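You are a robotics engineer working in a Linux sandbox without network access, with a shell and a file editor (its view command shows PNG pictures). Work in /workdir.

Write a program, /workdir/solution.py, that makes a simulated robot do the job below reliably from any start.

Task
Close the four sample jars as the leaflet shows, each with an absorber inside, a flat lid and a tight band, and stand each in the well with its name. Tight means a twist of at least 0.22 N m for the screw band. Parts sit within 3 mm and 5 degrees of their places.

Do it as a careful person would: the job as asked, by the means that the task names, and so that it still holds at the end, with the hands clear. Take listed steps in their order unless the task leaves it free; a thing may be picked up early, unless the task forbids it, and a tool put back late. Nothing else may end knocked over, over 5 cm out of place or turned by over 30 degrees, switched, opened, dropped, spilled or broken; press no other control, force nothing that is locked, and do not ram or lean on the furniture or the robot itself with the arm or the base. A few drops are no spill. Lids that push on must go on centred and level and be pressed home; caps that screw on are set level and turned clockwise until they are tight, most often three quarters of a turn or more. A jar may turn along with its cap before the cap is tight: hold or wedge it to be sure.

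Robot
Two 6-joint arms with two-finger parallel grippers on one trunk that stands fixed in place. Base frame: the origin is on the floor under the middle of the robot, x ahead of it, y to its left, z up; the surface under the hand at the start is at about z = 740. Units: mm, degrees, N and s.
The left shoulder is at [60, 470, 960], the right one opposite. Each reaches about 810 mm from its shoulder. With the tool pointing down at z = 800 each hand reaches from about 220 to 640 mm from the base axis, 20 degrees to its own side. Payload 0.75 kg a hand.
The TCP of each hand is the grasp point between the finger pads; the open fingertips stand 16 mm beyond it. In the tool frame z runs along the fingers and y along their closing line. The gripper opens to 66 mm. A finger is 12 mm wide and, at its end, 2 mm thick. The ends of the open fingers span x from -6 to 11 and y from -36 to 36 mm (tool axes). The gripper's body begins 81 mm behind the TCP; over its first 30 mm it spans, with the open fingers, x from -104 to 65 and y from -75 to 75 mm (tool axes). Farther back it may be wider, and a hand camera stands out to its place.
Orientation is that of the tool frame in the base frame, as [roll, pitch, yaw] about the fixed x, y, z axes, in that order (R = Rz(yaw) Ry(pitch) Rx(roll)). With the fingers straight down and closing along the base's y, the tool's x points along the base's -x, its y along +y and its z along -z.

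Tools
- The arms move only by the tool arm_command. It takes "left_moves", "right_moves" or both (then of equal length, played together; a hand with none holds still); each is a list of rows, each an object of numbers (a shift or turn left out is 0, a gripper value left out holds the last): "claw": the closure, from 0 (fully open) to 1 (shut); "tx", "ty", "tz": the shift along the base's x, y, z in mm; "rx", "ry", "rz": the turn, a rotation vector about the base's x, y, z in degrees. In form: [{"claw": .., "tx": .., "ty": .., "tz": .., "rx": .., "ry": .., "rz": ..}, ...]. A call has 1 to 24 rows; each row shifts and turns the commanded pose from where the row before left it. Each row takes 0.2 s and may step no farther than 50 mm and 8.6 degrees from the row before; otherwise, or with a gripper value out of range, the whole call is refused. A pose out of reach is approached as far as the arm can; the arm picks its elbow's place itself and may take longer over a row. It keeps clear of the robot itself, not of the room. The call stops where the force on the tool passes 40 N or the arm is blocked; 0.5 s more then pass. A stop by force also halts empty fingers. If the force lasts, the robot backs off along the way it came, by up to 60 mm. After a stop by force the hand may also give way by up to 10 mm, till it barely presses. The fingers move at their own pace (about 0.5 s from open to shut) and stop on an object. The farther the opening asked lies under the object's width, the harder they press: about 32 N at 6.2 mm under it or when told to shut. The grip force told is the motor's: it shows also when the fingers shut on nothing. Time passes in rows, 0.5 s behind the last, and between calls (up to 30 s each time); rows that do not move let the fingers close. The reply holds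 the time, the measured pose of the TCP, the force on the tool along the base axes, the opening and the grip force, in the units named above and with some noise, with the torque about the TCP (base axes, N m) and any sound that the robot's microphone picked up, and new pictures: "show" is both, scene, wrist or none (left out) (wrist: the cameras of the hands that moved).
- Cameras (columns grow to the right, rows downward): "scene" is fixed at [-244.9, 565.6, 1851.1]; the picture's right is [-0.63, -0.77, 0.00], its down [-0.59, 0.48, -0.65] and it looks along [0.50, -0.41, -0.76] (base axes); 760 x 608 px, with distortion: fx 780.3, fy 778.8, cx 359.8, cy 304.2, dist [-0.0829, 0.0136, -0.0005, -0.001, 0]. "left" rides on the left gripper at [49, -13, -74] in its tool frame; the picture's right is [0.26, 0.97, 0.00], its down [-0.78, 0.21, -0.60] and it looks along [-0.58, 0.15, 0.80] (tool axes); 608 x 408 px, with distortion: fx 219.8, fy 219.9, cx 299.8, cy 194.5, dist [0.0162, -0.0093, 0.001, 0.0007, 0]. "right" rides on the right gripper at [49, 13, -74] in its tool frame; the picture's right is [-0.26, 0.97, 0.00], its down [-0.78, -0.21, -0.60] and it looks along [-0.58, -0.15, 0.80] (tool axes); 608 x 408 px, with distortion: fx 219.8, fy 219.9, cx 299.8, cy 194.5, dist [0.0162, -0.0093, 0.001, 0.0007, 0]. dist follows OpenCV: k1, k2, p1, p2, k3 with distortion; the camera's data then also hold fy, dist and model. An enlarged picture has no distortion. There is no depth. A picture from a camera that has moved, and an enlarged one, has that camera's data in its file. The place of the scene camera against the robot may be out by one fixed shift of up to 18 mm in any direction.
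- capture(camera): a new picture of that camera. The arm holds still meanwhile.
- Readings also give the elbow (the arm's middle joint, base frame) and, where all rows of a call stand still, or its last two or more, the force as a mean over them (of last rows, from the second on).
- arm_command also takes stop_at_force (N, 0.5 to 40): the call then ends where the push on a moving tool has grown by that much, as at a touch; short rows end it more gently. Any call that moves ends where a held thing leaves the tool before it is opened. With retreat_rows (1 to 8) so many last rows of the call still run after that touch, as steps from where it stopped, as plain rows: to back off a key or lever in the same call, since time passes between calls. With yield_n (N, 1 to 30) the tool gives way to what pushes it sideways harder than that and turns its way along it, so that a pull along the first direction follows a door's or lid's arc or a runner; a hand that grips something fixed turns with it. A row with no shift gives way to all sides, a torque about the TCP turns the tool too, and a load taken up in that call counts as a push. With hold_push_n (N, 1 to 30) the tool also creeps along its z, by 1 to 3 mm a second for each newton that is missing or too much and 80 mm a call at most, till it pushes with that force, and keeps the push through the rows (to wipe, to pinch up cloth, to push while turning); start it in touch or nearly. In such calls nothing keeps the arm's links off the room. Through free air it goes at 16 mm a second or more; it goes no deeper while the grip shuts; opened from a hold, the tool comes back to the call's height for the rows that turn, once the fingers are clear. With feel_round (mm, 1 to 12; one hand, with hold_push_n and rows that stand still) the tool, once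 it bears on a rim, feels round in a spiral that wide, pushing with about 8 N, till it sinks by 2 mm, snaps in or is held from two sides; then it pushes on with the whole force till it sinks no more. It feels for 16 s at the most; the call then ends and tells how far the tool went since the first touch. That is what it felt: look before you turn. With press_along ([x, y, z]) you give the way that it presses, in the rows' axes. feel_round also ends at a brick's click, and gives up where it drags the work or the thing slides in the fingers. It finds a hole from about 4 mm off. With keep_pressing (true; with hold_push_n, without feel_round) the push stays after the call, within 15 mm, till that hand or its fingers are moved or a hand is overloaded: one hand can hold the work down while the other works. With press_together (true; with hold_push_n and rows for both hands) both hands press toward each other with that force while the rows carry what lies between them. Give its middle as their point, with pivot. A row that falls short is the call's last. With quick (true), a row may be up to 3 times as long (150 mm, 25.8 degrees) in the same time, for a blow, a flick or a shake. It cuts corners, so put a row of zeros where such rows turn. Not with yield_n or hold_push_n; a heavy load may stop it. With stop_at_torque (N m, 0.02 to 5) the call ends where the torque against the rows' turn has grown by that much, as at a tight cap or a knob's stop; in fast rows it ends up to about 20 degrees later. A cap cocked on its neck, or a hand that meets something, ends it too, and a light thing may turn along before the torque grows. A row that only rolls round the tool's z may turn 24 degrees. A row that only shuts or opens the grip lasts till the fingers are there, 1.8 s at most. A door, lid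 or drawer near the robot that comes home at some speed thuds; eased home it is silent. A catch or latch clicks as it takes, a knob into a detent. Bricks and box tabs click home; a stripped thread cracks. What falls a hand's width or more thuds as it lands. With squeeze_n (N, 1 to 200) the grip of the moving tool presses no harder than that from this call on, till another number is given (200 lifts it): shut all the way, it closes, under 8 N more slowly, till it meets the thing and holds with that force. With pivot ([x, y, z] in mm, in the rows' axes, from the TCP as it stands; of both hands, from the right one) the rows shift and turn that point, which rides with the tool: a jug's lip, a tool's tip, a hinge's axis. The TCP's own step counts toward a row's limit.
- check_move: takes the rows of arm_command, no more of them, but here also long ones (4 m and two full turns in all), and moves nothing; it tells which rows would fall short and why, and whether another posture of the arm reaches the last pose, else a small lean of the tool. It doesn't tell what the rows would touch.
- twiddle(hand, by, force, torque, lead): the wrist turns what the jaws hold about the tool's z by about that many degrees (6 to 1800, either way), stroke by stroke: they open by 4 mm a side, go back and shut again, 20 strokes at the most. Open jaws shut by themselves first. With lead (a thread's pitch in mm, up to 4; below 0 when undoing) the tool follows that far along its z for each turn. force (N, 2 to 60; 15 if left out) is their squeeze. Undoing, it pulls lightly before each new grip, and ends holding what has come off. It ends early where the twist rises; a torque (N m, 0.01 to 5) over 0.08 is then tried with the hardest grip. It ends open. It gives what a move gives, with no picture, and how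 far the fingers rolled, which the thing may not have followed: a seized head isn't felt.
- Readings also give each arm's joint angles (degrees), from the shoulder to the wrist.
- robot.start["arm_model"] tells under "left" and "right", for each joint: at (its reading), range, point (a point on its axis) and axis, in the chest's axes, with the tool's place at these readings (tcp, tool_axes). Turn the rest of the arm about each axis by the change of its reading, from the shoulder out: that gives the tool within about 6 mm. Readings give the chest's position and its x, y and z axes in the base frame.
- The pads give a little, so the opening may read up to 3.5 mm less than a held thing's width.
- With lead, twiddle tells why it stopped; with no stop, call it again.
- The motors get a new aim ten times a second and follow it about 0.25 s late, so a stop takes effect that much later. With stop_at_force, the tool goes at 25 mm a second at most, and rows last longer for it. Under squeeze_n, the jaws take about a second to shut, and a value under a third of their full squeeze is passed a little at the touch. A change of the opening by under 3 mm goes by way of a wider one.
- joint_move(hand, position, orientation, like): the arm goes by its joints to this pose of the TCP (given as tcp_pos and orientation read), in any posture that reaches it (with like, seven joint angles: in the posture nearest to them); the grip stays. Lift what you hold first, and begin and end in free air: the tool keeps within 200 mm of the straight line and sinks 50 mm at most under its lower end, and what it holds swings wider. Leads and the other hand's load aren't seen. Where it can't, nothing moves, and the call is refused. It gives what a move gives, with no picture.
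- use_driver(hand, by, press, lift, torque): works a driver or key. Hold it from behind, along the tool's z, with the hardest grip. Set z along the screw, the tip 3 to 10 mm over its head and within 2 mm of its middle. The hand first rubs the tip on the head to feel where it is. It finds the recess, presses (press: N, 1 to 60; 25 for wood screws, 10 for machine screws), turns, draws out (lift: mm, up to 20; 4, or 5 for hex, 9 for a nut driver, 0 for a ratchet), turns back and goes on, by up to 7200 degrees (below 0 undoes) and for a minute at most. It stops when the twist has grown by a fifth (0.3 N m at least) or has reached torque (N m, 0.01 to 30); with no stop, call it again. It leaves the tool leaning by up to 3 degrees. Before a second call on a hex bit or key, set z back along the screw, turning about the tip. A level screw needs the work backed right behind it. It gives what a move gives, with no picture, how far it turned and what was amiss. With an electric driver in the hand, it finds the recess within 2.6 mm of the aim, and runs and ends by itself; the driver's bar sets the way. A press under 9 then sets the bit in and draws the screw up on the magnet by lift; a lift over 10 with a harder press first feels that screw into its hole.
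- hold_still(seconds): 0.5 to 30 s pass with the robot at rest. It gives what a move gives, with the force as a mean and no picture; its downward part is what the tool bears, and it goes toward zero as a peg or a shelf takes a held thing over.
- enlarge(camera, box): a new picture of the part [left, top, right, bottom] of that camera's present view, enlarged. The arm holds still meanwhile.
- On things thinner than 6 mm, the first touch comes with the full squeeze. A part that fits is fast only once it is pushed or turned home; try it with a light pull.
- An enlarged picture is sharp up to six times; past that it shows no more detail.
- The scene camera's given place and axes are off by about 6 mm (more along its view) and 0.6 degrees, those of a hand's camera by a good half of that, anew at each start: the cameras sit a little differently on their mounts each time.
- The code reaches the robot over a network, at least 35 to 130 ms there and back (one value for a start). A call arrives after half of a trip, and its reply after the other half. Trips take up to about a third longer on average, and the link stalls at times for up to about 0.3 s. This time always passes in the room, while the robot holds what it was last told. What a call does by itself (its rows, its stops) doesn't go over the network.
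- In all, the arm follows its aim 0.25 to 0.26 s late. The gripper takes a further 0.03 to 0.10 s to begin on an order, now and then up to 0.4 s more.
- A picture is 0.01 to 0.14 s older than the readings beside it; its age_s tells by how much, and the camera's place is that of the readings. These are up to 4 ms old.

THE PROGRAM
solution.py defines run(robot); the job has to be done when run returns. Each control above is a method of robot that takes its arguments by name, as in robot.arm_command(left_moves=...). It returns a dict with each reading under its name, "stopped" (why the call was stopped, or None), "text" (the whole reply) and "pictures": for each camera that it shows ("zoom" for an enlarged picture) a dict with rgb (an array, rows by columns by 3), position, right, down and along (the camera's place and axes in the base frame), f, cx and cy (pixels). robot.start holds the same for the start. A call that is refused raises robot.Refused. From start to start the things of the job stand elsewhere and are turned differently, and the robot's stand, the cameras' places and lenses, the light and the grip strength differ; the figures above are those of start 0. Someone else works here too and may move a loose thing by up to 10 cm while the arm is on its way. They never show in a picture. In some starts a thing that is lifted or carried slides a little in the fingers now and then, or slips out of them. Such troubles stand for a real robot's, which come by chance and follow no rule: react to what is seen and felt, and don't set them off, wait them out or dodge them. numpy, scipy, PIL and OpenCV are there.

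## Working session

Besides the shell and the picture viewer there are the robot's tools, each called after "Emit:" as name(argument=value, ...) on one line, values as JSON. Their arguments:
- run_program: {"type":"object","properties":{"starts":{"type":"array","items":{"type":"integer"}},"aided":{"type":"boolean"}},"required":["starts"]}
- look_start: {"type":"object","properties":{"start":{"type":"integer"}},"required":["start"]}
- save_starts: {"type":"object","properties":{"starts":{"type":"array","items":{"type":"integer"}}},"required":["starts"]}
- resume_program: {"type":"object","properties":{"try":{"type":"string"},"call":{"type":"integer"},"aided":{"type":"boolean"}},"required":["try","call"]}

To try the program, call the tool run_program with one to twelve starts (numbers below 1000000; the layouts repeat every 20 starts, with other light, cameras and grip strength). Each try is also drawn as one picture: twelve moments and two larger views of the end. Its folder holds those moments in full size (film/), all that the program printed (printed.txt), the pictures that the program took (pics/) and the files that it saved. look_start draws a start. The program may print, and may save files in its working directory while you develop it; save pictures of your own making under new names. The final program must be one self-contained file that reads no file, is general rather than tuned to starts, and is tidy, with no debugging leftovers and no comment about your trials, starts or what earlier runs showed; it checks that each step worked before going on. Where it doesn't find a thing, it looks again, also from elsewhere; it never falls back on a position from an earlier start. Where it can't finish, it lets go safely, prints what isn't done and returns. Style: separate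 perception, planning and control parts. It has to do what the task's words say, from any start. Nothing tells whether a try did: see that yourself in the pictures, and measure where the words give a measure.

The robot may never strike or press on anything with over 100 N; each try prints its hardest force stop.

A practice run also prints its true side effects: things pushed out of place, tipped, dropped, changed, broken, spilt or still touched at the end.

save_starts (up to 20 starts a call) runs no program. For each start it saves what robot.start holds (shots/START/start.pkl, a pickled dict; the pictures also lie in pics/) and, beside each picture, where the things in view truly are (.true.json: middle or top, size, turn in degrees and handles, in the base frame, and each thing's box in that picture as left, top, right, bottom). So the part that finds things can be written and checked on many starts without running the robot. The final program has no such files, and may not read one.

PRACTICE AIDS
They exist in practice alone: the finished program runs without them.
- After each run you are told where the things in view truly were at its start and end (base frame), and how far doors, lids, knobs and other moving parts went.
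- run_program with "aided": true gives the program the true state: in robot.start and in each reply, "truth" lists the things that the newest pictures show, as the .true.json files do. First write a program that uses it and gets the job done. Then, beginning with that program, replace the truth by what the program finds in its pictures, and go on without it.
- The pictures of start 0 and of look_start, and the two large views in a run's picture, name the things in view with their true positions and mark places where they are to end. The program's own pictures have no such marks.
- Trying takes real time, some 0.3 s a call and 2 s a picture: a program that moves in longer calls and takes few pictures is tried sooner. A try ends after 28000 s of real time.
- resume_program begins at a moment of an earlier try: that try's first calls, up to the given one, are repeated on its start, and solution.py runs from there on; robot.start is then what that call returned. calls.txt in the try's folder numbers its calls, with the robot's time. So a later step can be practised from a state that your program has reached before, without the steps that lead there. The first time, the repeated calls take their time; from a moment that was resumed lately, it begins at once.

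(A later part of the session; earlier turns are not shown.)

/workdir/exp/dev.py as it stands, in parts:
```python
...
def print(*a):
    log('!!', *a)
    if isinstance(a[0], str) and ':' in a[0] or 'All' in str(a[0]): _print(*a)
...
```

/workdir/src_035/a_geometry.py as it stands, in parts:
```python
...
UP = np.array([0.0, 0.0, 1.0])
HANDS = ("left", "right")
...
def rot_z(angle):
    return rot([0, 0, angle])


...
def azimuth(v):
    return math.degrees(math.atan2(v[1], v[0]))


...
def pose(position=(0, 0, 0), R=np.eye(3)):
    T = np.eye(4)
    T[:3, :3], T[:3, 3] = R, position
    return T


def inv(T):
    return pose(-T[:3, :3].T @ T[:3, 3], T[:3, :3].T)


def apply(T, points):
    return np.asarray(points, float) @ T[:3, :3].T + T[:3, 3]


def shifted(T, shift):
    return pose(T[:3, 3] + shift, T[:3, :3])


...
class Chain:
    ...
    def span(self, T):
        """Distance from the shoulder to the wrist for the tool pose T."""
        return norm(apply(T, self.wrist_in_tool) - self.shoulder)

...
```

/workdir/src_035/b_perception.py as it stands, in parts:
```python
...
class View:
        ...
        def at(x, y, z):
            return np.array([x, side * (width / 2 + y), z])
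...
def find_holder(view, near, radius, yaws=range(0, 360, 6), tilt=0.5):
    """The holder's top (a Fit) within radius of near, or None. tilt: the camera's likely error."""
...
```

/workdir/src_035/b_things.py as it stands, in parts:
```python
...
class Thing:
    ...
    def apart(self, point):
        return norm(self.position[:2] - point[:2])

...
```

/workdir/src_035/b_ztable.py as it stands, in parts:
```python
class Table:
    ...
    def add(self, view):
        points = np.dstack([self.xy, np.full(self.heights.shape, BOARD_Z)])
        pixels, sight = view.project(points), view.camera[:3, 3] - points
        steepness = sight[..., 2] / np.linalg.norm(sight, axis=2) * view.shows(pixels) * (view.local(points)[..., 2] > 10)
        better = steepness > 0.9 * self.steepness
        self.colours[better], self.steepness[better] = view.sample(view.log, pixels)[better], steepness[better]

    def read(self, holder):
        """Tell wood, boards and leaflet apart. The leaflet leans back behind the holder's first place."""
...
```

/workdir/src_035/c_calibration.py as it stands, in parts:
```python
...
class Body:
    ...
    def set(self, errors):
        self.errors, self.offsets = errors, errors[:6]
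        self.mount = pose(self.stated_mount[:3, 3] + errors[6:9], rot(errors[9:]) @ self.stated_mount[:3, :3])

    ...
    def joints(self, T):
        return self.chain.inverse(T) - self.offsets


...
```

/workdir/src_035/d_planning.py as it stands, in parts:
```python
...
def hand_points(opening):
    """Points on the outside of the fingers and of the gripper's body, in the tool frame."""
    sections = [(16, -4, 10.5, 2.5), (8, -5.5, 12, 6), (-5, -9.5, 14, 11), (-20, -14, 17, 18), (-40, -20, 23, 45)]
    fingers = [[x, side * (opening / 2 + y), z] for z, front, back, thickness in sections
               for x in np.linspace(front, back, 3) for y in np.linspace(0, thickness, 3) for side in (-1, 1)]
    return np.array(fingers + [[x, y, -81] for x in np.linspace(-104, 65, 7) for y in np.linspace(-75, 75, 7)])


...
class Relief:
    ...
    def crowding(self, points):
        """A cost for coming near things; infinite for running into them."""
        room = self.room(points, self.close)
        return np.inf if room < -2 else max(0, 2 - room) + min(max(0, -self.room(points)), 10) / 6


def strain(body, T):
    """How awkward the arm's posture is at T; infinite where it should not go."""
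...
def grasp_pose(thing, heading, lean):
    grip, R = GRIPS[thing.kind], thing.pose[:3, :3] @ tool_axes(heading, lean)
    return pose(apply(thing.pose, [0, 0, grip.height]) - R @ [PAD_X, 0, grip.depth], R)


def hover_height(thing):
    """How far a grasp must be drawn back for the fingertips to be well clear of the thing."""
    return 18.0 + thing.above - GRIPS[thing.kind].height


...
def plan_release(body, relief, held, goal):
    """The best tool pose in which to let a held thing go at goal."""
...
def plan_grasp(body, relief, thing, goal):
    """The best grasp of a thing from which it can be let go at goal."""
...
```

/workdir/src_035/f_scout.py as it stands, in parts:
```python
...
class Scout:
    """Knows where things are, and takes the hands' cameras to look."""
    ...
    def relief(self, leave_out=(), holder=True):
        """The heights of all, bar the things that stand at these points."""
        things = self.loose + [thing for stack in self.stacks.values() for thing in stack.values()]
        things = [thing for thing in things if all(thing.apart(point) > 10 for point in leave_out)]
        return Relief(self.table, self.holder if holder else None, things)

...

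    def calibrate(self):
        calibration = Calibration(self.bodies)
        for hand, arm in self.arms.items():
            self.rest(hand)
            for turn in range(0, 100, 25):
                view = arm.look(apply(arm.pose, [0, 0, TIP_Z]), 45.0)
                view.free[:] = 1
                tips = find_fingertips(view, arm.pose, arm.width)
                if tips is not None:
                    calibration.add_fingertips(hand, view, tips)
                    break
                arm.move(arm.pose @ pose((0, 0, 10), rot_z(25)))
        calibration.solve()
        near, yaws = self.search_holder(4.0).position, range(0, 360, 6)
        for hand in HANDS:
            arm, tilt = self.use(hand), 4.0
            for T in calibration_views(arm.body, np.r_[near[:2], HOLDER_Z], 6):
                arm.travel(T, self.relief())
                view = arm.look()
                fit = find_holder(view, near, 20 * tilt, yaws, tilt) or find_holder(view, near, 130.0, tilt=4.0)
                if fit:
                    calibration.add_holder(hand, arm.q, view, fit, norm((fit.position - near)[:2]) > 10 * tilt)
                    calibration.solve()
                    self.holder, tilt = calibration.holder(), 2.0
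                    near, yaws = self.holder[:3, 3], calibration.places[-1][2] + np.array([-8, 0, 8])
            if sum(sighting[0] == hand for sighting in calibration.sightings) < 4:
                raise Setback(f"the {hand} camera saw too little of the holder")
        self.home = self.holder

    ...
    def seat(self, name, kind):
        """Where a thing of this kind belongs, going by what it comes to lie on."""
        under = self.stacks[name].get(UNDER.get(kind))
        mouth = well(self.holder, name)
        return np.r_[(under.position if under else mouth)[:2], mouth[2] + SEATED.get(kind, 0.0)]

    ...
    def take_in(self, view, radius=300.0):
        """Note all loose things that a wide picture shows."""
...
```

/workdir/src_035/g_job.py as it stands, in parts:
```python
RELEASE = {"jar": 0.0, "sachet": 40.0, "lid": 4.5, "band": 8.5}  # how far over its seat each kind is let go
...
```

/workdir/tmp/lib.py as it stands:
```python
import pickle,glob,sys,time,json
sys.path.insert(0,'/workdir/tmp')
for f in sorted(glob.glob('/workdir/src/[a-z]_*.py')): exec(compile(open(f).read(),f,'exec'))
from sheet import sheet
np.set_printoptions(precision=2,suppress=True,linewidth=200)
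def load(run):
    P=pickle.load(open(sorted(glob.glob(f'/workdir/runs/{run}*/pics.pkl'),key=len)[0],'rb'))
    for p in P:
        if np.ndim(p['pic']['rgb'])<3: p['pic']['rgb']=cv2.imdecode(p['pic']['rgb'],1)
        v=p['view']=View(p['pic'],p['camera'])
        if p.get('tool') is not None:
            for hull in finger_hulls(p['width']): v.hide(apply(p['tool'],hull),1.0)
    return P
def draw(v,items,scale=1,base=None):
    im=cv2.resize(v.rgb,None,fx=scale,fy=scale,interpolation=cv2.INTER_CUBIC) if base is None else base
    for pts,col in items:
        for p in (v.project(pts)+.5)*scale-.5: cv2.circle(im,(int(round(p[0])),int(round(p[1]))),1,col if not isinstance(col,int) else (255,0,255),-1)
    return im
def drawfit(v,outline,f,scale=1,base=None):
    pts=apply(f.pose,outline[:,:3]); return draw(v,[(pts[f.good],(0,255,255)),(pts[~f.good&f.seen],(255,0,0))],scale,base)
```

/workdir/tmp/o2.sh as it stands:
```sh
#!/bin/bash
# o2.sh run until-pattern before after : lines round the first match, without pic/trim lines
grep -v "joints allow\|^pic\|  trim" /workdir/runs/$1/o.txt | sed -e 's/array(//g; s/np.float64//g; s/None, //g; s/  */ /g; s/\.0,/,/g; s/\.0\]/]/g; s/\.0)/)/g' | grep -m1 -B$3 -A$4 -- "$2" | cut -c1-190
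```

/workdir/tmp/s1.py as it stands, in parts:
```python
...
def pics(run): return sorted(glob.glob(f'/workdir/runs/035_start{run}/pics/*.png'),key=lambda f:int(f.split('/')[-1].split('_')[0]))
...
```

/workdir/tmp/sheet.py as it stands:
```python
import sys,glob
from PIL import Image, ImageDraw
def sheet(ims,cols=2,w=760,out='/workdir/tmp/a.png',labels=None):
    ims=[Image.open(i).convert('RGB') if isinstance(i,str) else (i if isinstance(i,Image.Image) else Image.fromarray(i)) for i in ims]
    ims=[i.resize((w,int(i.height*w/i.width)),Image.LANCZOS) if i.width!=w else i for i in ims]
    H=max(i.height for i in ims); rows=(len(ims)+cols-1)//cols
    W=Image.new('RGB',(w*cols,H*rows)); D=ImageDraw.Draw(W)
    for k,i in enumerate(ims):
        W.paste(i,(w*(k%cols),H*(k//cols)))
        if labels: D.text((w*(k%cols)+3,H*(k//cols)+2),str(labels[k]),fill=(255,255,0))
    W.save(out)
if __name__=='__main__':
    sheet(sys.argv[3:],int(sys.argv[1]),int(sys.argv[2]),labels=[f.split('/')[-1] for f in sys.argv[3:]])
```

```bash
cd /workdir/tmp; ./o2.sh 035_start112 "held thing left" 8 6; echo;  ./o2.sh 035_start111 "not ready for its band" 22 2; ./o2.sh 035_start117 "is not tight" 34 14 | cut -c1-150
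```

```text
 RELEASE left jar [412.32, 35.85, 786.32] tilt 0.4 TRUE ([411, 30, 780], -123, 0) None None
 grip 64.3 -> 64.0 at [413.22 33.92 795.79] lean 0 F [ 1.6 -2.4 2. ] q [50. 53. 55. 5. 72. -4.]
 holder ([373.1, 79.7, 766.9]), 93.6, 189, (0.87)) TRUE ([372, 74, 753], 94, 0)
 seated ('jar', 'pumpkin', [412.6, 36. , 785.2]), 'tilt', 0, 'q', 0.92) TRUE ([411, 31, 779], -123, 0)
===== stand_jar ['tomato'] call 172 real 314 cpu 28
 near ('jar', 'tomato', [502.3, 528.9, 772.1]), 'tilt', 0.1, 'q', 0.85) TRUE ([502, 524, 769], 52, 0)
 refit ('jar', 'tomato', [502. , 529. , 772.2]), 'tilt', 0.3, 'q', 0.96) moved [-0.3 0.1 0.2] TRUE ([502, 524, 769], 52, 0)
 grip 0.0 -> 55.4 at [505.12 529.22 784.08] lean 0 F [ 0.4 0.4 -0.3] q [-9. 34. 96. 5. 50. -3.]
 text 183 heard: thud | stopped in row 7 (left hand): the held thing left the tool; the commanded pose is now the measured one
!! Setback: the left arm stopped: stopped in row 7 (left hand): the held thing left the tool; the commanded pose is now the measured one.
 grip 64.3 -> 64.0 at [503.25 530.47 884.49] lean 0 F [-6.7 -0.8 -1.7] q [-9. 24. 91. 5. 66. -3.]
 refit None moved None TRUE ([409, -243, 762], -89, 0)
 refit None moved None TRUE ([409, -243, 762], -89, 0)
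 refit None moved None TRUE ([492, 614, 768], 5, 90)
 refit None moved None TRUE ([492, 614, 768], 5, 90)

 holder ([396.5, 65.4, 766.7]), 109.4, 170, (0.93)) TRUE ([401, 67, 753], 110, 0)
 seated ('lid', [333.7, 92.4, 809.4]), 'tilt', 0.1, 'q', 0.95) TRUE ([338, 93, 807], -37, 0)
===== <lambda> [] call 443 real 1392 cpu 60
 holder ([396.7, 65.2, 766.7]), 109.5, 244, (0.96)) TRUE ([401, 67, 753], 110, 0)
===== add_band ['beet'] call 445 real 1394 cpu 60
 holder ([396.9, 65.4, 766.6]), 109.5, 97, (0.89)) TRUE ([401, 67, 753], 110, 0)
 seated ('lid', [416.2, 122.1, 809.5]), 'tilt', 0.1, 'q', 0.96) TRUE ([420, 122, 807], -18, 0)
 near ('band', [ 417.2, -277.1, 769.9]), 'tilt', 0.1, 'q', 0.95) TRUE ([424, -276, 762], 108, 0)
 grip 66.0 -> 65.7 at [ 413.99 -274.02 798.48] lean 34 F [-5. -6.8 4.1] q [ 45. 32. 105. -40. 56. 127.]
 refit ('band', [ 416.4, -277.8, 769.4]), 'tilt', 0.3, 'q', 0.89) moved [-0.8 -0.8 -0.5] TRUE ([424, -276, 762], 108, 0)
 grip 0.0 -> 57.1 at [ 414.2 -275.09 777.48] lean 33 F [-1.6 0.2 -0.4] q [ 45. 35. 105. -41. 53. 129.]
 holder ([396.9, 64.7, 766.7]), 109.7, 63, (0.85)) TRUE ([401, 67, 753], 110, 0)
 seated ('lid', [416.3, 121.7, 809.4]), 'tilt', 0.1, 'q', 0.97) TRUE ([420, 122, 807], -18, 0)
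 refit ('band', [416.6, 123.7, 843.8]), 'tilt', 0.1, 'q', 0.96) moved [0.4 0.4 0.4] TRUE ([421, 125, 837], -131, 0)
 held ('band', [416.6, 123.7, 843.8]), 'tilt', 0.1, 'q', 0.96) in tool [ 0.87 -0.17 8.57] w 57.1
 hoverlid ('lid', [416.4, 121.3, 809.3]), 'tilt', 0.1, 'q', 1) moved [ 0.1 -0.41 -0.08]
 RELEASE right band [417.39, 123.42, 826.09] tilt 0.1 TRUE ([421, 125, 820], -131, 4) ([419, 121, 807], -16, 0) [2, 4, 13]
 grip 66.0 -> 66.0 at [415.77 121.25 834.5 ] lean 34 F [3.3 5.2 2.8] q [59. 59. 44. 2. 41. -6.]
 holder ([397. , 64.8, 766.6]), 109.6, 85, (0.85)) TRUE ([401, 67, 753], 110, 0)
 holder ([396.8, 65.4, 766.6]), 109.4, 239, (0.93)) TRUE ([401, 67, 753], 110, 0)
 holder ([396.8, 64.8, 766.9]), 109.4, 84, (0.79)) TRUE ([401, 67, 753], 110, 0)
 holder ([397. , 64.1, 766.7]), 110.3, 80, (0.88)) TRUE ([401, 67, 753], 110, 0)
!! Setback: the beet jar is not ready for its band.
 grip 66.0 -> 66.0 at [395.26 93.84 890.12] lean 31 F [10.9 20.2 -2.3] q [ 63. 48. 54. -13. 46. 20.]
 holder ([397.2, 64.8, 766.6]), 109.6, 81, (0.86)) TRUE ([401, 67, 753], 110, 0)
 refit ('band', [414.2, 131.7, 815.1]), 'tilt', 0.1, 'q', 0.98) moved [ 1.1 -0. -0.1] TRUE ([416, 126, 809], -86, 0)
 grip 0.0 -> 57.9 at [414.28 131.68 820.58] lean 1 F [ 2.5 -3.8 2.3] q [ 45. 36. 83. -1. 57. 132.]
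 screw (280, 8, 11, 0.15) False q5 -147.0 [415.5 130. 815. ] F [-3. 2. 16.] M 0.12 w 57.9 (806, -5) (779, 89)
 grip 66.0 -> 65.9 at [415.83 130.33 807.49] lean 1 F [-2.2 0.4 4.9] q [ 45. 37. 83. -1. 55. -148.]
 refit ('band', [416.2, 131.6, 812.3]), 'tilt', 0.2, 'q', 0.99) moved [ 1.9 -0.1 -2.7] TRUE ([418, 125, 806], -7, 0)
 grip 0.0 -> 57.2 at [416.48 130.38 819.11] lean 1 F [-3.6 2.9 0.7] q [ 45. 36. 83. -0. 57. 132.]
 text 738 stopped in row 13 (left hand): the torque grew by the amount asked; the commanded pose is now the measured one
 screw (280, 8, 11, 0.15) True q5 40.0 [418.3 127.9 817.3] F [-1. 2. 1.] M -0.12 w 57.1 (805, -100) (779, 85)
 grip 66.0 -> 66.1 at [418.69 127.67 817.13] lean 2 F [ 5.2 -5.8 0.4] q [45. 37. 83. -0. 55. 40.]
 refit ('band', [420. , 127.9, 810.9]), 'tilt', 0.2, 'q', 0.99) moved [ 3.8 -3.7 -1.4] TRUE ([422, 122, 805], -100, 0)
 grip 0.0 -> 57.2 at [419.52 128.47 816.2 ] lean 1 F [ 3.7 -5.3 1.6] q [ 45. 38. 81. -1. 58. 132.]
 text 751 stopped in row 5 (left hand): the torque grew by the amount asked; the commanded pose is now the measured one
 screw (72, 4, 18, 0.27) True q5 118.0 [420.5 126. 814.8] F [ 4. -4. 3.] M -0.16 w 57.3 (805, -110) (779, 76)
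 grip 66.0 -> 65.6 at [420.77 125.67 814.66] lean 1 F [ 6. -7.7 2.4] q [ 45. 38. 81. -0. 57. 119.]
 refit ('band', [421.6, 127.1, 811.1]), 'tilt', 0.2, 'q', 0.98) moved [ 1.6 -0.8 0.2] TRUE ([423, 121, 805], -110, 0)
===== tighten ['pumpkin'] call 758 real 1835 cpu 62
 holder ([370.4, 77.3, 765.4]), -85.6, 331, (0.84)) TRUE ([374, 73, 753], -87, 0)
 seated ('band', [331.1, 120.8, 815.6]), 'tilt', 0.1, 'q', 0.98) TRUE ([334, 117, 809], -95, 0)
 grip 66.0 -> 65.6 at [323.04 134.01 888.04] lean 15 F [ 8.9 -12.2 -1.7] q [ 53. 12. 110. -0. 40. -4.]
 refit ('band', [332.2, 120.6, 815.2]), 'tilt', 0.1, 'q', 0.99) moved [ 1.1 -0.2 -0.3] TRUE ([334, 117, 809], -95, 0)
 grip 0.0 -> 58.0 at [332.13 121. 821.34] lean 1 F [-0.3 -1.2 2.8] q [ 53. 28. 97. -0. 51. 132.]
 screw (280, 8, 11, 0.15) False q5 -148.0 [333. 119.6 813.9] F [-3. 2. 15.] M 0.07 w 57.9 (806, -13) (779, 40)
 grip 66.0 -> 65.8 at [331.66 121.33 805.63] lean 1 F [-4.7 6. 3.5] q [ 53. 30. 98. -0. 48. -148.]
 refit ('band', [334.1, 121.1, 812.3]), 'tilt', 0.2, 'q', 0.98) moved [ 1.9 0.5 -2.9] TRUE ([336, 116, 806], -13, 0)
 grip 0.0 -> 57.6 at [333.89 121.41 818.5 ] lean 1 F [-1.2 -1. 3.2] q [ 53. 29. 97. -0. 50. 131.]
 text 788 stopped in row 13 (left hand): the torque grew by the amount asked; the commanded pose is now the measured one
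 screw (280, 8, 11, 0.15) True q5 33.0 [334.8 119.8 815.7] F [ 4. -7. 4.] M -0.19 w 57.8 (805, -113) (779, 31)
 grip 66.0 -> 65.9 at [334.56 120.03 815.87] lean 2 F [-3.2 4. 0. ] q [53. 29. 98. -0. 49. 34.]
 refit ('band', [334.3, 120. , 811.2]), 'tilt', 0.2, 'q', 0.98) moved [ 0.2 -1.1 -1.1] TRUE ([336, 116, 805], -113, 0)
 grip 0.0 -> 57.2 at [333.56 120.05 818.1 ] lean 0 F [-1.3 -0.8 0.8] q [ 53. 29. 96. -1. 51. 132.]
 text 803 stopped in row 10 (left hand): the torque grew by the amount asked; the commanded pose is now the measured one
 screw (72, 4, 18, 0.27) True q5 99.0 [335.3 110.3 802.8] F [ 2. -4. 1.] M -0.11 w 53.2 (805, -123) (779, 22)
 grip 66.0 -> 65.9 at [335.15 111.35 802.86] lean 2 F [-3.3 3.9 -1.1] q [54. 31. 97. -0. 47. 99.]
 refit None moved None TRUE ([346, 117, 805], -121, 0)
!! Setback: the band on the pumpkin jar is not tight.
 grip 66.0 -> 65.9 at [334.2 120.2 840.3] lean 0 F [ 0.4 -2.4 5. ] q [ 53. 27. 95. -1. 55. 132.]
 holder ([378.2, 75.4, 764.2]), -89.4, 320, (0.82)) TRUE ([381, 70, 753], -90, 0)
 seated ('band', [342.7, 121.6, 811.4]), 'tilt', 0.1, 'q', 0.99) TRUE ([346, 117, 805], -121, 0)
 grip 66.0 -> 65.9 at [328.27 132.24 888.56] lean 15 F [ 9.1 -10.5 -2.4] q [ 53. 13. 109. -1. 41. -3.]
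 refit ('band', [344. , 121.5, 811.1]), 'tilt', 0.1, 'q', 0.99) moved [ 1.3 -0.1 -0.3] TRUE ([346, 117, 805], -121, 0)
 grip 0.0 -> 58.2 at [343.56 121.73 817.83] lean 1 F [ 0.2 -1. 1.2] q [ 52. 30. 95. -0. 51. 132.]
 text 824 stopped in row 4 (left hand): the torque grew by the amount asked; the commanded pose is now the measured one
 screw (280, 8, 11, 0.15) True q5 105.0 [342. 118.5 814. ] F [ 4. -6. 3.] M -0.15 w 57.3 (805, -138) (779, 7)
 grip 66.0 -> 66.1 at [341.92 118.57 813.98] lean 1 F [-2.7 4.2 -0.7] q [ 52. 30. 96. 0. 50. 106.]
 refit ('band', [343.8, 121.1, 811.2]), 'tilt', 0.2, 'q', 0.98) moved [-0.2 -0.4 0.1] TRUE ([346, 117, 805], -137, 0)
 grip 0.0 -> 58.2 at [343.44 121.09 817.42] lean 1 F [-2.5 3. 0.5] q [ 52. 30. 95. -1. 51. 132.]
 text 838 stopped in row 11 (left hand): the torque grew by the amount asked; the commanded pose is now the measured one
 screw (72, 4, 18, 0.27) True q5 95.0 [342.1 111.2 800.4] F [ 2. -4. 3.] M -0.14 w 53.6 (805, -150) (779, -5)
 grip 66.0 -> 66.2 at [342.04 110.8 800.36] lean 2 F [ 2.4 -2.8 2.2] q [53. 32. 95. 0. 47. 95.]
```

```bash
cd /workdir; for r in 105 110 111 113 114 116 117 109 119; do echo "# $r"; grep -h -B1 "screw (72" runs/035_start$r/o.txt | grep -v "^--" | grep screw | sed -e 's/np.float64//g; s/  */ /g; s/\.0,/,/g; s/\.0)/)/g' | cut -c1-110; done; python - <<'EOF'
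import pickle,numpy as np,glob
s=pickle.load(open(glob.glob('/workdir/shots/*/start.pkl')[0],'rb')); print(s['arm_model']['left']['range'], s['arm_model']['left']['at'])
EOF
grep -h "^X" runs/034_start103/o.txt | sed -e 's/np.float64//g; s/  */ /g; s/\.0,/,/g; s/\.0)/)/g; s/\.0\]/]/g; s/the left arm stopped: stopped in row//; s/(left hand): //; s/ by the amount asked.*|/|/' | grep after | cut -c1-200
```

```text
# 105
 screw (72, 4, 18, 0.27) True q5 118.0 [421.7 40.8 815. ] F [-2. 1. 3.] M -0.05 w 57.1 (805, -160) (779, 141)
 screw (72, 4, 18, 0.27) True q5 121.0 [334.8 27. 817.5] F [-1. 2. 2.] M -0.15 w 57.5 (805, -160) (779, -42)
 screw (72, 4, 18, 0.27) True q5 101.0 [402.9 123.3 806.2] F [ 1. -2. 3.] M -0.1 w 54.5 (805, 43) (779, 155)
 screw (72, 4, 18, 0.27) False q5 60.0 [321.5 119. 815.4] F [-8. 11. 18.] M 0.03 w 57.3 (805, 177) (779, -134)
 screw (72, 4, 20, 0.27) True q5 94.0 [319.6 116.9 806.5] F [-3. 2. 1.] M -0.15 w 56.6 (805, 149) (779, -140)
# 110
 screw (72, 4, 18, 0.27) True q5 90.0 [410.3 26.2 801.2] F [-1. 1. 1.] M -0.18 w 54.2 (806, -176) (779, 101)
 screw (72, 4, 18, 0.27) True q5 106.0 [417.7 104.8 798.7] F [ 2. -4. -0.] M -0.14 w 51.7 (805, -20) (779, -59
 screw (72, 4, 18, 0.27) False q5 102.0 [325.1 117.2 789.7] F [-3. 3. -0.] M -0.11 w 51.3 (805, 10) (779, 43)
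 screw (72, 4, 20, 0.27) True q5 112.0 [331. 120.1 803.6] F [-6. 6. -1.] M -0.08 w 54.5 (805, -3) (779, 31)
# 111
 screw (72, 4, 18, 0.27) True q5 122.0 [447.8 27.9 817.9] F [-9. 10. -2.] M -0.05 w 57.4 (810, -134) (779, 12)
 screw (72, 4, 18, 0.27) True q5 108.0 [333.2 85.8 805.8] F [ 3. -3. 4.] M -0.13 w 56.4 (805, 2) (779, -89)
# 113
 screw (72, 4, 18, 0.27) True q5 113.0 [424.8 30.4 808.7] F [-6. 6. -0.] M -0.1 w 57.2 (805, 73) (779, -122)
 screw (72, 4, 18, 0.27) True q5 118.0 [338.9 23.7 811.3] F [-1. -0. 0.] M -0.1 w 57.1 (805, 73) (779, 161)
 screw (72, 4, 18, 0.27) False q5 65.0 [418.8 127.1 816. ] F [-12. 10. 22.] M 0.13 w 57.5 (805, -39) (779, 86)
 screw (72, 4, 20, 0.27) True q5 102.0 [418. 125.4 809.3] F [ 3. -2. 4.] M 0.0 w 57.1 (805, -64) (779, 80)
 screw (72, 4, 18, 0.27) False q5 65.0 [331.6 117.5 817.6] F [-4. 4. 22.] M 0.15 w 57.4 (805, 46) (779, -89)
 screw (72, 4, 20, 0.27) True q5 110.0 [330.9 117.1 814.2] F [-2. 3. -1.] M -0.12 w 56.9 (805, 23) (779, -92)
# 114
 screw (72, 4, 18, 0.27) False q5 60.0 [440.8 28.2 816. ] F [-17. 19. 23.] M 0.12 w 57.9 (809, -3) (779, 1)
 screw (72, 4, 20, 0.27) True q5 100.0 [440.5 28.1 815.6] F [-10. 11. -0.] M -0.11 w 57.2 (809, -3) (779, -10)
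 screw (72, 4, 18, 0.27) True q5 124.0 [452.7 118.6 817.7] F [-3. 2. -0.] M -0.09 w 57.4 (805, -37) (779, -54)
 screw (72, 4, 18, 0.27) False q5 60.0 [366. 129.8 814.8] F [-10. 11. 22.] M 0.05 w 58.0 (805, -161) (779, 90)
 screw (72, 4, 20, 0.27) True q5 108.0 [364.9 129.2 816.8] F [ 0. -1. 4.] M -0.13 w 57.7 (805, 174) (779, 86)
# 116
 screw (72, 4, 18, 0.27) True q5 104.0 [320.8 114.6 805.2] F [-5. 7. 0.] M -0.08 w 53.0 (808, -103) (779, -150
# 117
 screw (72, 4, 18, 0.27) True q5 105.0 [333.4 23.5 804.7] F [-1. -2. 0.] M -0.13 w 55.7 (805, -159) (779, -18)
 screw (72, 4, 18, 0.27) True q5 118.0 [420.5 126. 814.8] F [ 4. -4. 3.] M -0.16 w 57.3 (805, -110) (779, 76)
 screw (72, 4, 18, 0.27) True q5 99.0 [335.3 110.3 802.8] F [ 2. -4. 1.] M -0.11 w 53.2 (805, -123) (779, 22)
 screw (72, 4, 18, 0.27) True q5 95.0 [342.1 111.2 800.4] F [ 2. -4. 3.] M -0.14 w 53.6 (805, -150) (779, -5)
# 109
 screw (72, 4, 18, 0.27) True q5 108.0 [327.3 32.5 804.9] F [ 3. -4. 2.] M -0.09 w 56.3 (805, 172) (779, 59)
 screw (72, 4, 18, 0.27) True q5 120.0 [419.7 119.6 811. ] F [ 6. -6. 3.] M -0.05 w 57.0 (805, 69) (779, -115)
# 119
 screw (72, 4, 18, 0.27) True q5 79.0 [410.5 30.5 796.9] F [ 2. -2. 3.] M -0.05 w 53.6 (762, -19) (779, 67)
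[[-175.0, 175.0], [-104.0, 70.0], [0.0, 0.0], [2.0, 178.0], [-175.0, 175.0], [-105.0, 126.0], [-175.0, 175.0]] [-25.17, 5.53, 0.0, 105.57, -0.14, 70.95, -25.16]
X after free through | rolled 280 in 8.6s z 818.3 F [0.2 0.4 2.2] M [ 0.17 -0.04 0.01] (([408, 30, 808], 90, 1), ([409, 29, 780], -168, 1), ([371, 74, 753], -12, 0))
X after second through | rolled 199 in 8.6s z 817.7 F [ 4.9 -6.3 5.6] M [0.24 0.43 0.09] (([408, 29, 806], -108, 1), ([408, 28, 779], 124, 1), ([371, 74, 753], -12, 0))
X after press22 0.2  15 the torque grew| rolled 54 in 3.8s z 814.4 F [-1.7 1.3 1.1] M [-0.18 -0.18 -0.09] (([410, 28, 805], -161, 0), ([410, 29, 779], 127, 0), ([371, 74, 753], -12, 0))
X after press22 0.25  14 the torque grew| rolled 52 in 5.8s z 812.0 F [-2.1 2.9 -0.2] M [-0.23 -0.15 -0.1 ] (([410, 29, 806], 154, 1), ([410, 29, 779], 82, 1), ([371, 74, 753], -12, 0))
X after press22 0.3 through | rolled 59 in 6.0s z 808.0 F [-14.8 20. 6.1] M [-0.28 -0.16 0.14] (([410, 29, 805], 104, 0), ([410, 29, 779], 33, 0), ([371, 74, 753], -12, 0))
X after free through | rolled 280 in 14.4s z 818.8 F [ 1.4 -3.4 6.6] M [0.28 0.38 0.07] (([427, 116, 807], -89, 1), ([427, 115, 780], -145, 1), ([371, 74, 753], -12, 0))
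X after second push through | rolled 189 in 6.4s z 809.3 F [ 2.3 -2.4 15.1] M [0.27 0.35 0.27] (([427, 117, 805], 93, 0), ([427, 117, 779], 172, 0), ([371, 75, 753], -11, 0))
X after hold12 0.25  8 the torque grew| rolled 26 in 3.9s z 813.9 F [-0.5 -0.3 1.1] M [-0.19 -0.02 -0.06] (([427, 116, 805], 76, 0), ([427, 116, 779], 156, 0), ([371, 75, 753], -11, 0))
X after hold18 0.25  4 the torque grew| rolled 12 in 1.7s z 815.2 F [-0.4 -0.3 2.1] M [-0.21 -0.06 -0.05] (([428, 116, 805], 69, 0), ([427, 116, 779], 150, 0), ([371, 75, 753], -11, 0))
X after hold18 0.3  12 the torque grew| rolled 42 in 5.0s z 804.7 F [ 1.5 -2.6 3.9] M [-0.21 -0.13 -0.09] (([428, 116, 805], 42, 0), ([428, 116, 779], 123, 0), ([371, 74, 753], -12, 0))
X after free through | rolled 280 in 9.8s z 819.8 F [-3.5 5.4 3.9] M [-0.12 -0.01 0.11] (([317, 49, 807], 40, 2), ([318, 48, 780], 158, 2), ([371, 74, 753], -12, 0))
X after second  22 the torque grew| rolled 164 in 7.7s z 816.3 F [ 1.1 -1.2 0.3] M [ 0.08 0.18 -0.04] (([319, 47, 805], -124, 1), ([319, 47, 779], 118, 1), ([371, 74, 753], -12, 0))
X after tilt8 10 0.3 through | rolled 39 in 3.2s z 812.8 F [ 4.1 -11.9 4.8] M [0.1 0.28 0.12] (([318, 50, 805], -161, 0), ([318, 50, 779], 81, 0), ([371, 74, 753], -12, 0))
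X after tilt12 10 0.3 through | rolled 39 in 3.4s z 814.7 F [-3.9 0.6 3.8] M [-0.35 -0.14 0.3 ] (([319, 54, 808], 162, 7), ([318, 51, 782], 44, 7), ([371, 75, 753], -12, 0))
X after tilt-12 14 0.35  7 the torque grew| rolled 21 in 3.1s z 818.4 F [ 0.7 -3.3 1. ] M [-0.17 -0.04 -0.13] (([320, 39, 809], 137, 12), ([319, 45, 784], 23, 12), ([371, 75, 753], -12, 0))
X after free through | rolled 280 in 12.8s z 818.3 F [-0.8 -1.5 7.1] M [0.39 0.34 0.08] (([318, 48, 805], 135, 0), ([336, 135, 780], 169, 2), ([371, 75, 753], -12, 0))
X after second through | rolled 199 in 10.3s z 815.0 F [-0.8 -1.6 7.4] M [-0.06 0.15 0.1 ] (([318, 48, 805], 135, 0), ([336, 134, 779], 65, 1), ([371, 75, 753], -12, 0))
X after side10 12 0.3 through | rolled 39 in 4.2s z 816.5 F [ 8.3 -8.7 7.9] M [ 0.01 -0.04 0.18] (([318, 48, 805], 135, 0), ([335, 135, 779], 32, 1), ([371, 75, 753], -12, 0))
X after side16 12 0.3 through | rolled 39 in 3.4s z 815.3 F [ 9.4 -7.8 7.4] M [-0.06 -0.13 0.2 ] (([318, 48, 805], 135, 0), ([335, 134, 779], 3, 1), ([371, 75, 753], -12, 0))
X after side-16 16 0.35 through | rolled 39 in 3.9s z 809.8 F [-10. 2.7 8.9] M [0.17 0.26 0.25] (([319, 49, 805], 135, 0), ([339, 135, 781], -26, 4), ([371, 75, 753], -12, 0))
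```

```bash
cd /workdir/tmp; cat > t30.py <<'EOF'
import pickle,sys,numpy as np,glob,re
for run in ['035_start%d'%s for s in (105,110,111,113,114,117,109)]+['034_start103']:
    P=pickle.load(open(f'/workdir/runs/{run}/pics.pkl','rb')); H={}
    for i,p in enumerate(P):
        for j in p['truth']:
            if j['name'].endswith(' jar'):
                for b in p['truth']:
                    if b['name'].endswith('band') and np.hypot(*(np.array(b['centre'][:2])-j['centre'][:2]))<2.5 and b['centre'][2]>800 and b['centre'][2]<811:
                        h=H.setdefault(j['name'],[]); r=(b['yaw']-j['yaw'])%360
                        if not h or h[-1][0]!=r: h.append((r,b['centre'][2])); last=b
    print(run)
    for n,h in H.items():
        t=0; out=[]
        for a,b in zip(h,h[1:]):
            d=(a[0]-b[0]+20)%360-20; t+=d; out.append(int(t))
        print('  ',n,out)
print(last)
EOF
python t30.py
```

```text
035_start105
   tomato jar [-1, 268, 364, 366]
   pumpkin jar [279, 344, 367, 366]
   spinach jar [276, 366, 367, 366]
035_start110
   spinach jar [270, 366, 367, 366]
   tomato jar [279, 365, 366, 367, 366]
   beet jar [245, 294, 295, 294, 295]
035_start111
   spinach jar [274, 365, 366]
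035_start113
   tomato jar [278, 347, 366, 367, 366]
   pumpkin jar [-1, 0, 276, 346, 367]
   spinach jar [273, 365, 366]
035_start114
   tomato jar [276, 366, 368, 367]
   pumpkin jar [-1, 278, 345, 365, 366]
035_start117
   tomato jar [276, 366, 367, 368, 367]
   pumpkin jar [-1, 0, 273, 365, 366]
   beet jar [277, 365, 366]
035_start109
   spinach jar [275, 365]
   pumpkin jar [272, 366, 367, 366]
   tomato jar []
034_start103
   spinach jar [231, 366, 367, 368]
   pumpkin jar [241, 363, 367]
   beet jar [181, 310, 366, 367, 366, 367]
{'name': 'screw band', 'centre': [410.0, 30.0, 805.0], 'size': [59.0, 59.0, 14.0], 'yaw': 103.0, 'tilt': 0, 'foot_top_z': [798.0, 812.0]}
```

```bash
cd /workdir; ls shots | tr '\n' ' '; cat > tmp/h.py <<'EOF'
from lib import *
import re,os
class Fake:
    Refused=Exception
def scout_of(run):
    P=load(run); n=int(run.split('start')[1]); c=[f for f in (f'/workdir/shots/{n}/start.pkl',f'/workdir/shots/{n%20}/start.pkl') if os.path.exists(f)]
    r=Fake(); r.start=pickle.load(open(c[0],'rb')); s=Scout(r)
    t=open(f'/workdir/runs/{run}/o.txt').read(); m=re.search(r'^cal (.*)$',t,re.M)[1]
    E=[np.array(x.replace(',',' ').split(),float) for x in re.findall(r'\[([-\d., e]+)\]',m)]
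    for h,e in zip(HANDS,E): s.bodies[h].set(e)
    V=[p['view'] for p in P if p['tag'].endswith('survey')][:9]
    cal=[p for p in P if p['tag'].endswith('calibrate')][-1]
    f=find_holder(V[0],E[2],40) or find_holder(V[1],E[2],40); s.holder=s.home=pose(np.r_[f.position[:2],766],rot_z(azimuth(f.pose[:3,0])))
    for v in V: s.table.add(v)
    s.table.read(s.holder)
    for v in V: s.take_in(v)
    return s,P,E
def show(t): return (t.kind,t.name,t.position.round(1).tolist(),'tilt',round(t.tilt,1),'toward',round(azimuth(t.axis)),'q',round(float(t.quality),2))
EOF
cd tmp; cat > t31.py <<'EOF'
from h import *
for run,kind,hand,p,Hp in (('035_start111','jar','left',(661,365),(396,65,109)),('035_start117','jar','left',(678,423),(371,77,-86)),('035_start114','band','right',(345,-388),(393,83,-97))):
    s,P,E=scout_of(run); s.holder=pose((Hp[0],Hp[1],766),rot_z(Hp[2]))
    t=min([t for t in s.loose if t.kind==kind],key=lambda t:t.apart(np.array(p))); print(run,show(t))
    goal=s.seat(t.name or 'beet',kind)+RELEASE[kind]*UP; body=s.bodies[hand]; relief=s.relief([t.position,goal]); print('  goal',goal,'plan',plan_grasp(body,relief,t,goal)[0])
    H=hand_points(66)
    for lean in range(-56,57,8):
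        held=t.at(inv(grasp_pose(t,180,lean))@t.pose); later=plan_release(body,relief,held,goal)[0]; o=[]
        for heading in range(0,360,15):
            T=grasp_pose(t,heading,lean); pts=apply(T,H); back=hover_height(t)*t.axis
            o.append((round(relief.crowding(np.vstack([pts,pts+back/2,pts+back]))+strain(body,T)+strain(body,shifted(T,back)),1),round(body.chain.span(T)),round(body.chain.span(shifted(T,back))),round(relief.crowding(pts),1),round(T[2,1],2),body.joints(T).round().tolist()))
        print('  lean',lean,'later',round(later,1),min(o,key=lambda o:(o[0]+(o[4]/.3)**2,o[1])))
EOF
python t31.py 2>&1 | sed 's/np.float64//g; s/\.0,/,/g'
```

```text
0 1 10 103 11 12 13 14 15 16 17 18 19 2 3 4 5 6 7 8 9 035_start111 ('jar', 'tomato', [643.9, 348.5, 781.0], 'tilt', 0, 'toward', 0, 'q', 0.77)
  goal [361.81   4.58 784.3 ] plan 0.19756724941221904
  lean -56 later inf (inf, 426, 422, inf, (0.0), [11, 43, 102, 167, 20, 6.0])
  lean -48 later 0.7 ((1.7), 492, 490, 0, (0.0), [25, 48, 83, -71, 39, -75.0])
  lean -40 later 0.4 ((1.3), 534, 534, 0, (0.0), [25, 53, 67, -50, 53, -86.0])
  lean -32 later 0.4 ((1.2), 542, 544, 0, (0.0), [22, 53, 64, -38, 54, -96.0])
  lean -24 later 0.3 ((1.2), 542, 544, 0, (0.0), [5, 51, 64, 23, 52, 110.0])
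  lean -16 later 0.3 ((1.3), 558, 561, 0, (0.0), [8, 54, 57, 13, 59, 119.0])
  lean -8 later 0.2 ((2.0), 570, 574, 0, (0.0), [10, 56, 51, 3, 65, 141.0])
  lean 0 later 0.0 (inf, 594, 598, 0, (0.0), [12, 65, 34, -2, 81, 145.0])
  lean 8 later 0.0 ((0.4), 572, 576, 0, (0.0), [13, 57, 49, -4, 65, 11.0])
  lean 16 later 0.0 ((0.0), 543, 546, 0, (0.0), [12, 50, 64, -0, 49, -6.0])
  lean 24 later 0.2 ((0.1), 515, 518, 0, (0.0), [12, 46, 75, 1, 35, -8.0])
  lean 32 later 0.5 ((0.7), 503, 504, 0, (0.0), [18, 45, 79, -34, 31, 54.0])
  lean 40 later 0.8 ((1.3), 506, 506, 0, (0.0), [22, 48, 78, -54, 39, 87.0])
  lean 48 later 0.9 ((1.7), 568, 567, (0.0), (0.0), [27, 62, 52, -53, 71, 104.0])
  lean 56 later 1.0 ((2.3), 526, 523, 0, (0.0), [28, 56, 71, -71, 57, 113.0])
035_start117 ('jar', 'spinach', [666.1, 433.2, 781.0], 'tilt', 0, 'toward', 0, 'q', 0.65)
  goal [426.08  34.74 784.3 ] plan 0.2866371040668823
  lean -56 later inf ((1.5), 535, 532, 0, (0.0), [-11, 58, 67, 68, 55, 64.0])
  lean -48 later 0.5 ((1.3), 538, 537, 0, (0.0), [-9, 56, 66, 57, 53, 73.0])
  lean -40 later 0.5 ((1.1), 544, 544, 0, (0.0), [-7, 55, 64, 46, 52, 83.0])
  lean -32 later 0.4 ((1.1), 553, 554, 0, (0.0), [-5, 55, 60, 35, 54, 93.0])
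  lean -24 later 0.4 ((1.1), 564, 566, 0, (0.0), [-3, 56, 54, 24, 58, 103.0])
  lean -16 later 0.4 ((1.5), 563, 566, 0, (0.0), [1, 55, 54, 13, 57, 126.0])
  lean -8 later 0.4 ((2.9), 579, 582, 0, (0.0), [3, 59, 46, 3, 66, 148.0])
  lean 0 later 0.2 (inf, 604, 608, 0, (0.0), [5, 72, 19, -1, 86, -179.0])
  lean 8 later 0.0 ((1.5), 583, 586, 0, (0.0), [5, 60, 43, -1, 66, 1.0])
  lean 16 later 0.0 ((0.0), 554, 557, 0, (0.0), [5, 52, 59, -2, 50, 2.0])
  lean 24 later 0.2 ((0.1), 526, 529, 0, (0.0), [5, 47, 71, -3, 35, 3.0])
  lean 32 later 0.5 ((0.6), 521, 523, 0, (0.0), [11, 48, 73, -34, 36, 60.0])
  lean 40 later 0.7 ((1.2), 516, 517, 0, (0.0), [-5, 49, 74, 49, 38, -89.0])
  lean 48 later 0.8 ((1.6), 557, 556, 0, (0.0), [19, 59, 58, -55, 61, 101.0])
  lean 56 later 1.0 ((2.0), 555, 553, 0, (0.0), [21, 61, 59, -64, 63, 108.0])
035_start114 ('band', None, [340.7, -391.7, 762.0], 'tilt', 20.3, 'toward', -159, 'q', 0.96)
  goal [351.66  41.73 824.5 ] plan 7.209780603421718
  lean -56 later 0.7 ((0.0), 421, 412, 0, (0.03), [16, 37, 103, 1, 71, 1.0])
  lean -48 later 0.6 ((0.0), 395, 387, 0, (0.03), [16, 32, 110, 1, 62, 1.0])
  lean -40 later 0.6 ((0.0), 368, 361, 0, (0.03), [15, 27, 117, 1, 52, 1.0])
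  lean -32 later 0.5 ((0.0), 340, 333, 0, (0.03), [15, 23, 123, 2, 43, 0.0])
  lean -24 later 0.5 ((0.2), 311, 304, 0, (0.03), [15, 19, 130, 2, 32, -0.0])
  lean -16 later 0.5 ((1.5), 281, 275, 0, (0.03), [15, 15, 136, 4, 21, -2.0])
  lean -8 later 0.8 (inf, 190, 182, inf, (-0.03), [15, 14, 155, 171, 14, 11.0])
  lean 0 later 2.2 (inf, 216, 209, 1.7, (-0.12), [15, 12, 149, 131, -0, 66.0])
  lean 8 later 0.0 (inf, 196, 188, 0, (0.03), [15, 13, 153, 170, 12, -168.0])
  lean 16 later 0.0 (inf, 173, 163, 0, (0.03), [14, 17, 158, 174, 28, -173.0])
  lean 24 later 0.0 (inf, 155, 143, 0, (0.03), [14, 23, 162, 176, 46, -175.0])
  lean 32 later 0.3 ((9.0), 229, 220, (2.9), (0.34), [43, 22, 147, -91, 35, -162.0])
  lean 40 later 0.6 ((6.3), 224, 212, (1.5), (-0.28), [-18, 31, 148, 99, 50, 164.0])
  lean 48 later 0.8 ((7.5), 262, 250, (3.6), (0.34), [52, 32, 140, -80, 52, -161.0])
  lean 56 later 1.0 (inf, 172, 151, inf, (0.03), [14, 66, 158, 177, 117, 183.0])
```

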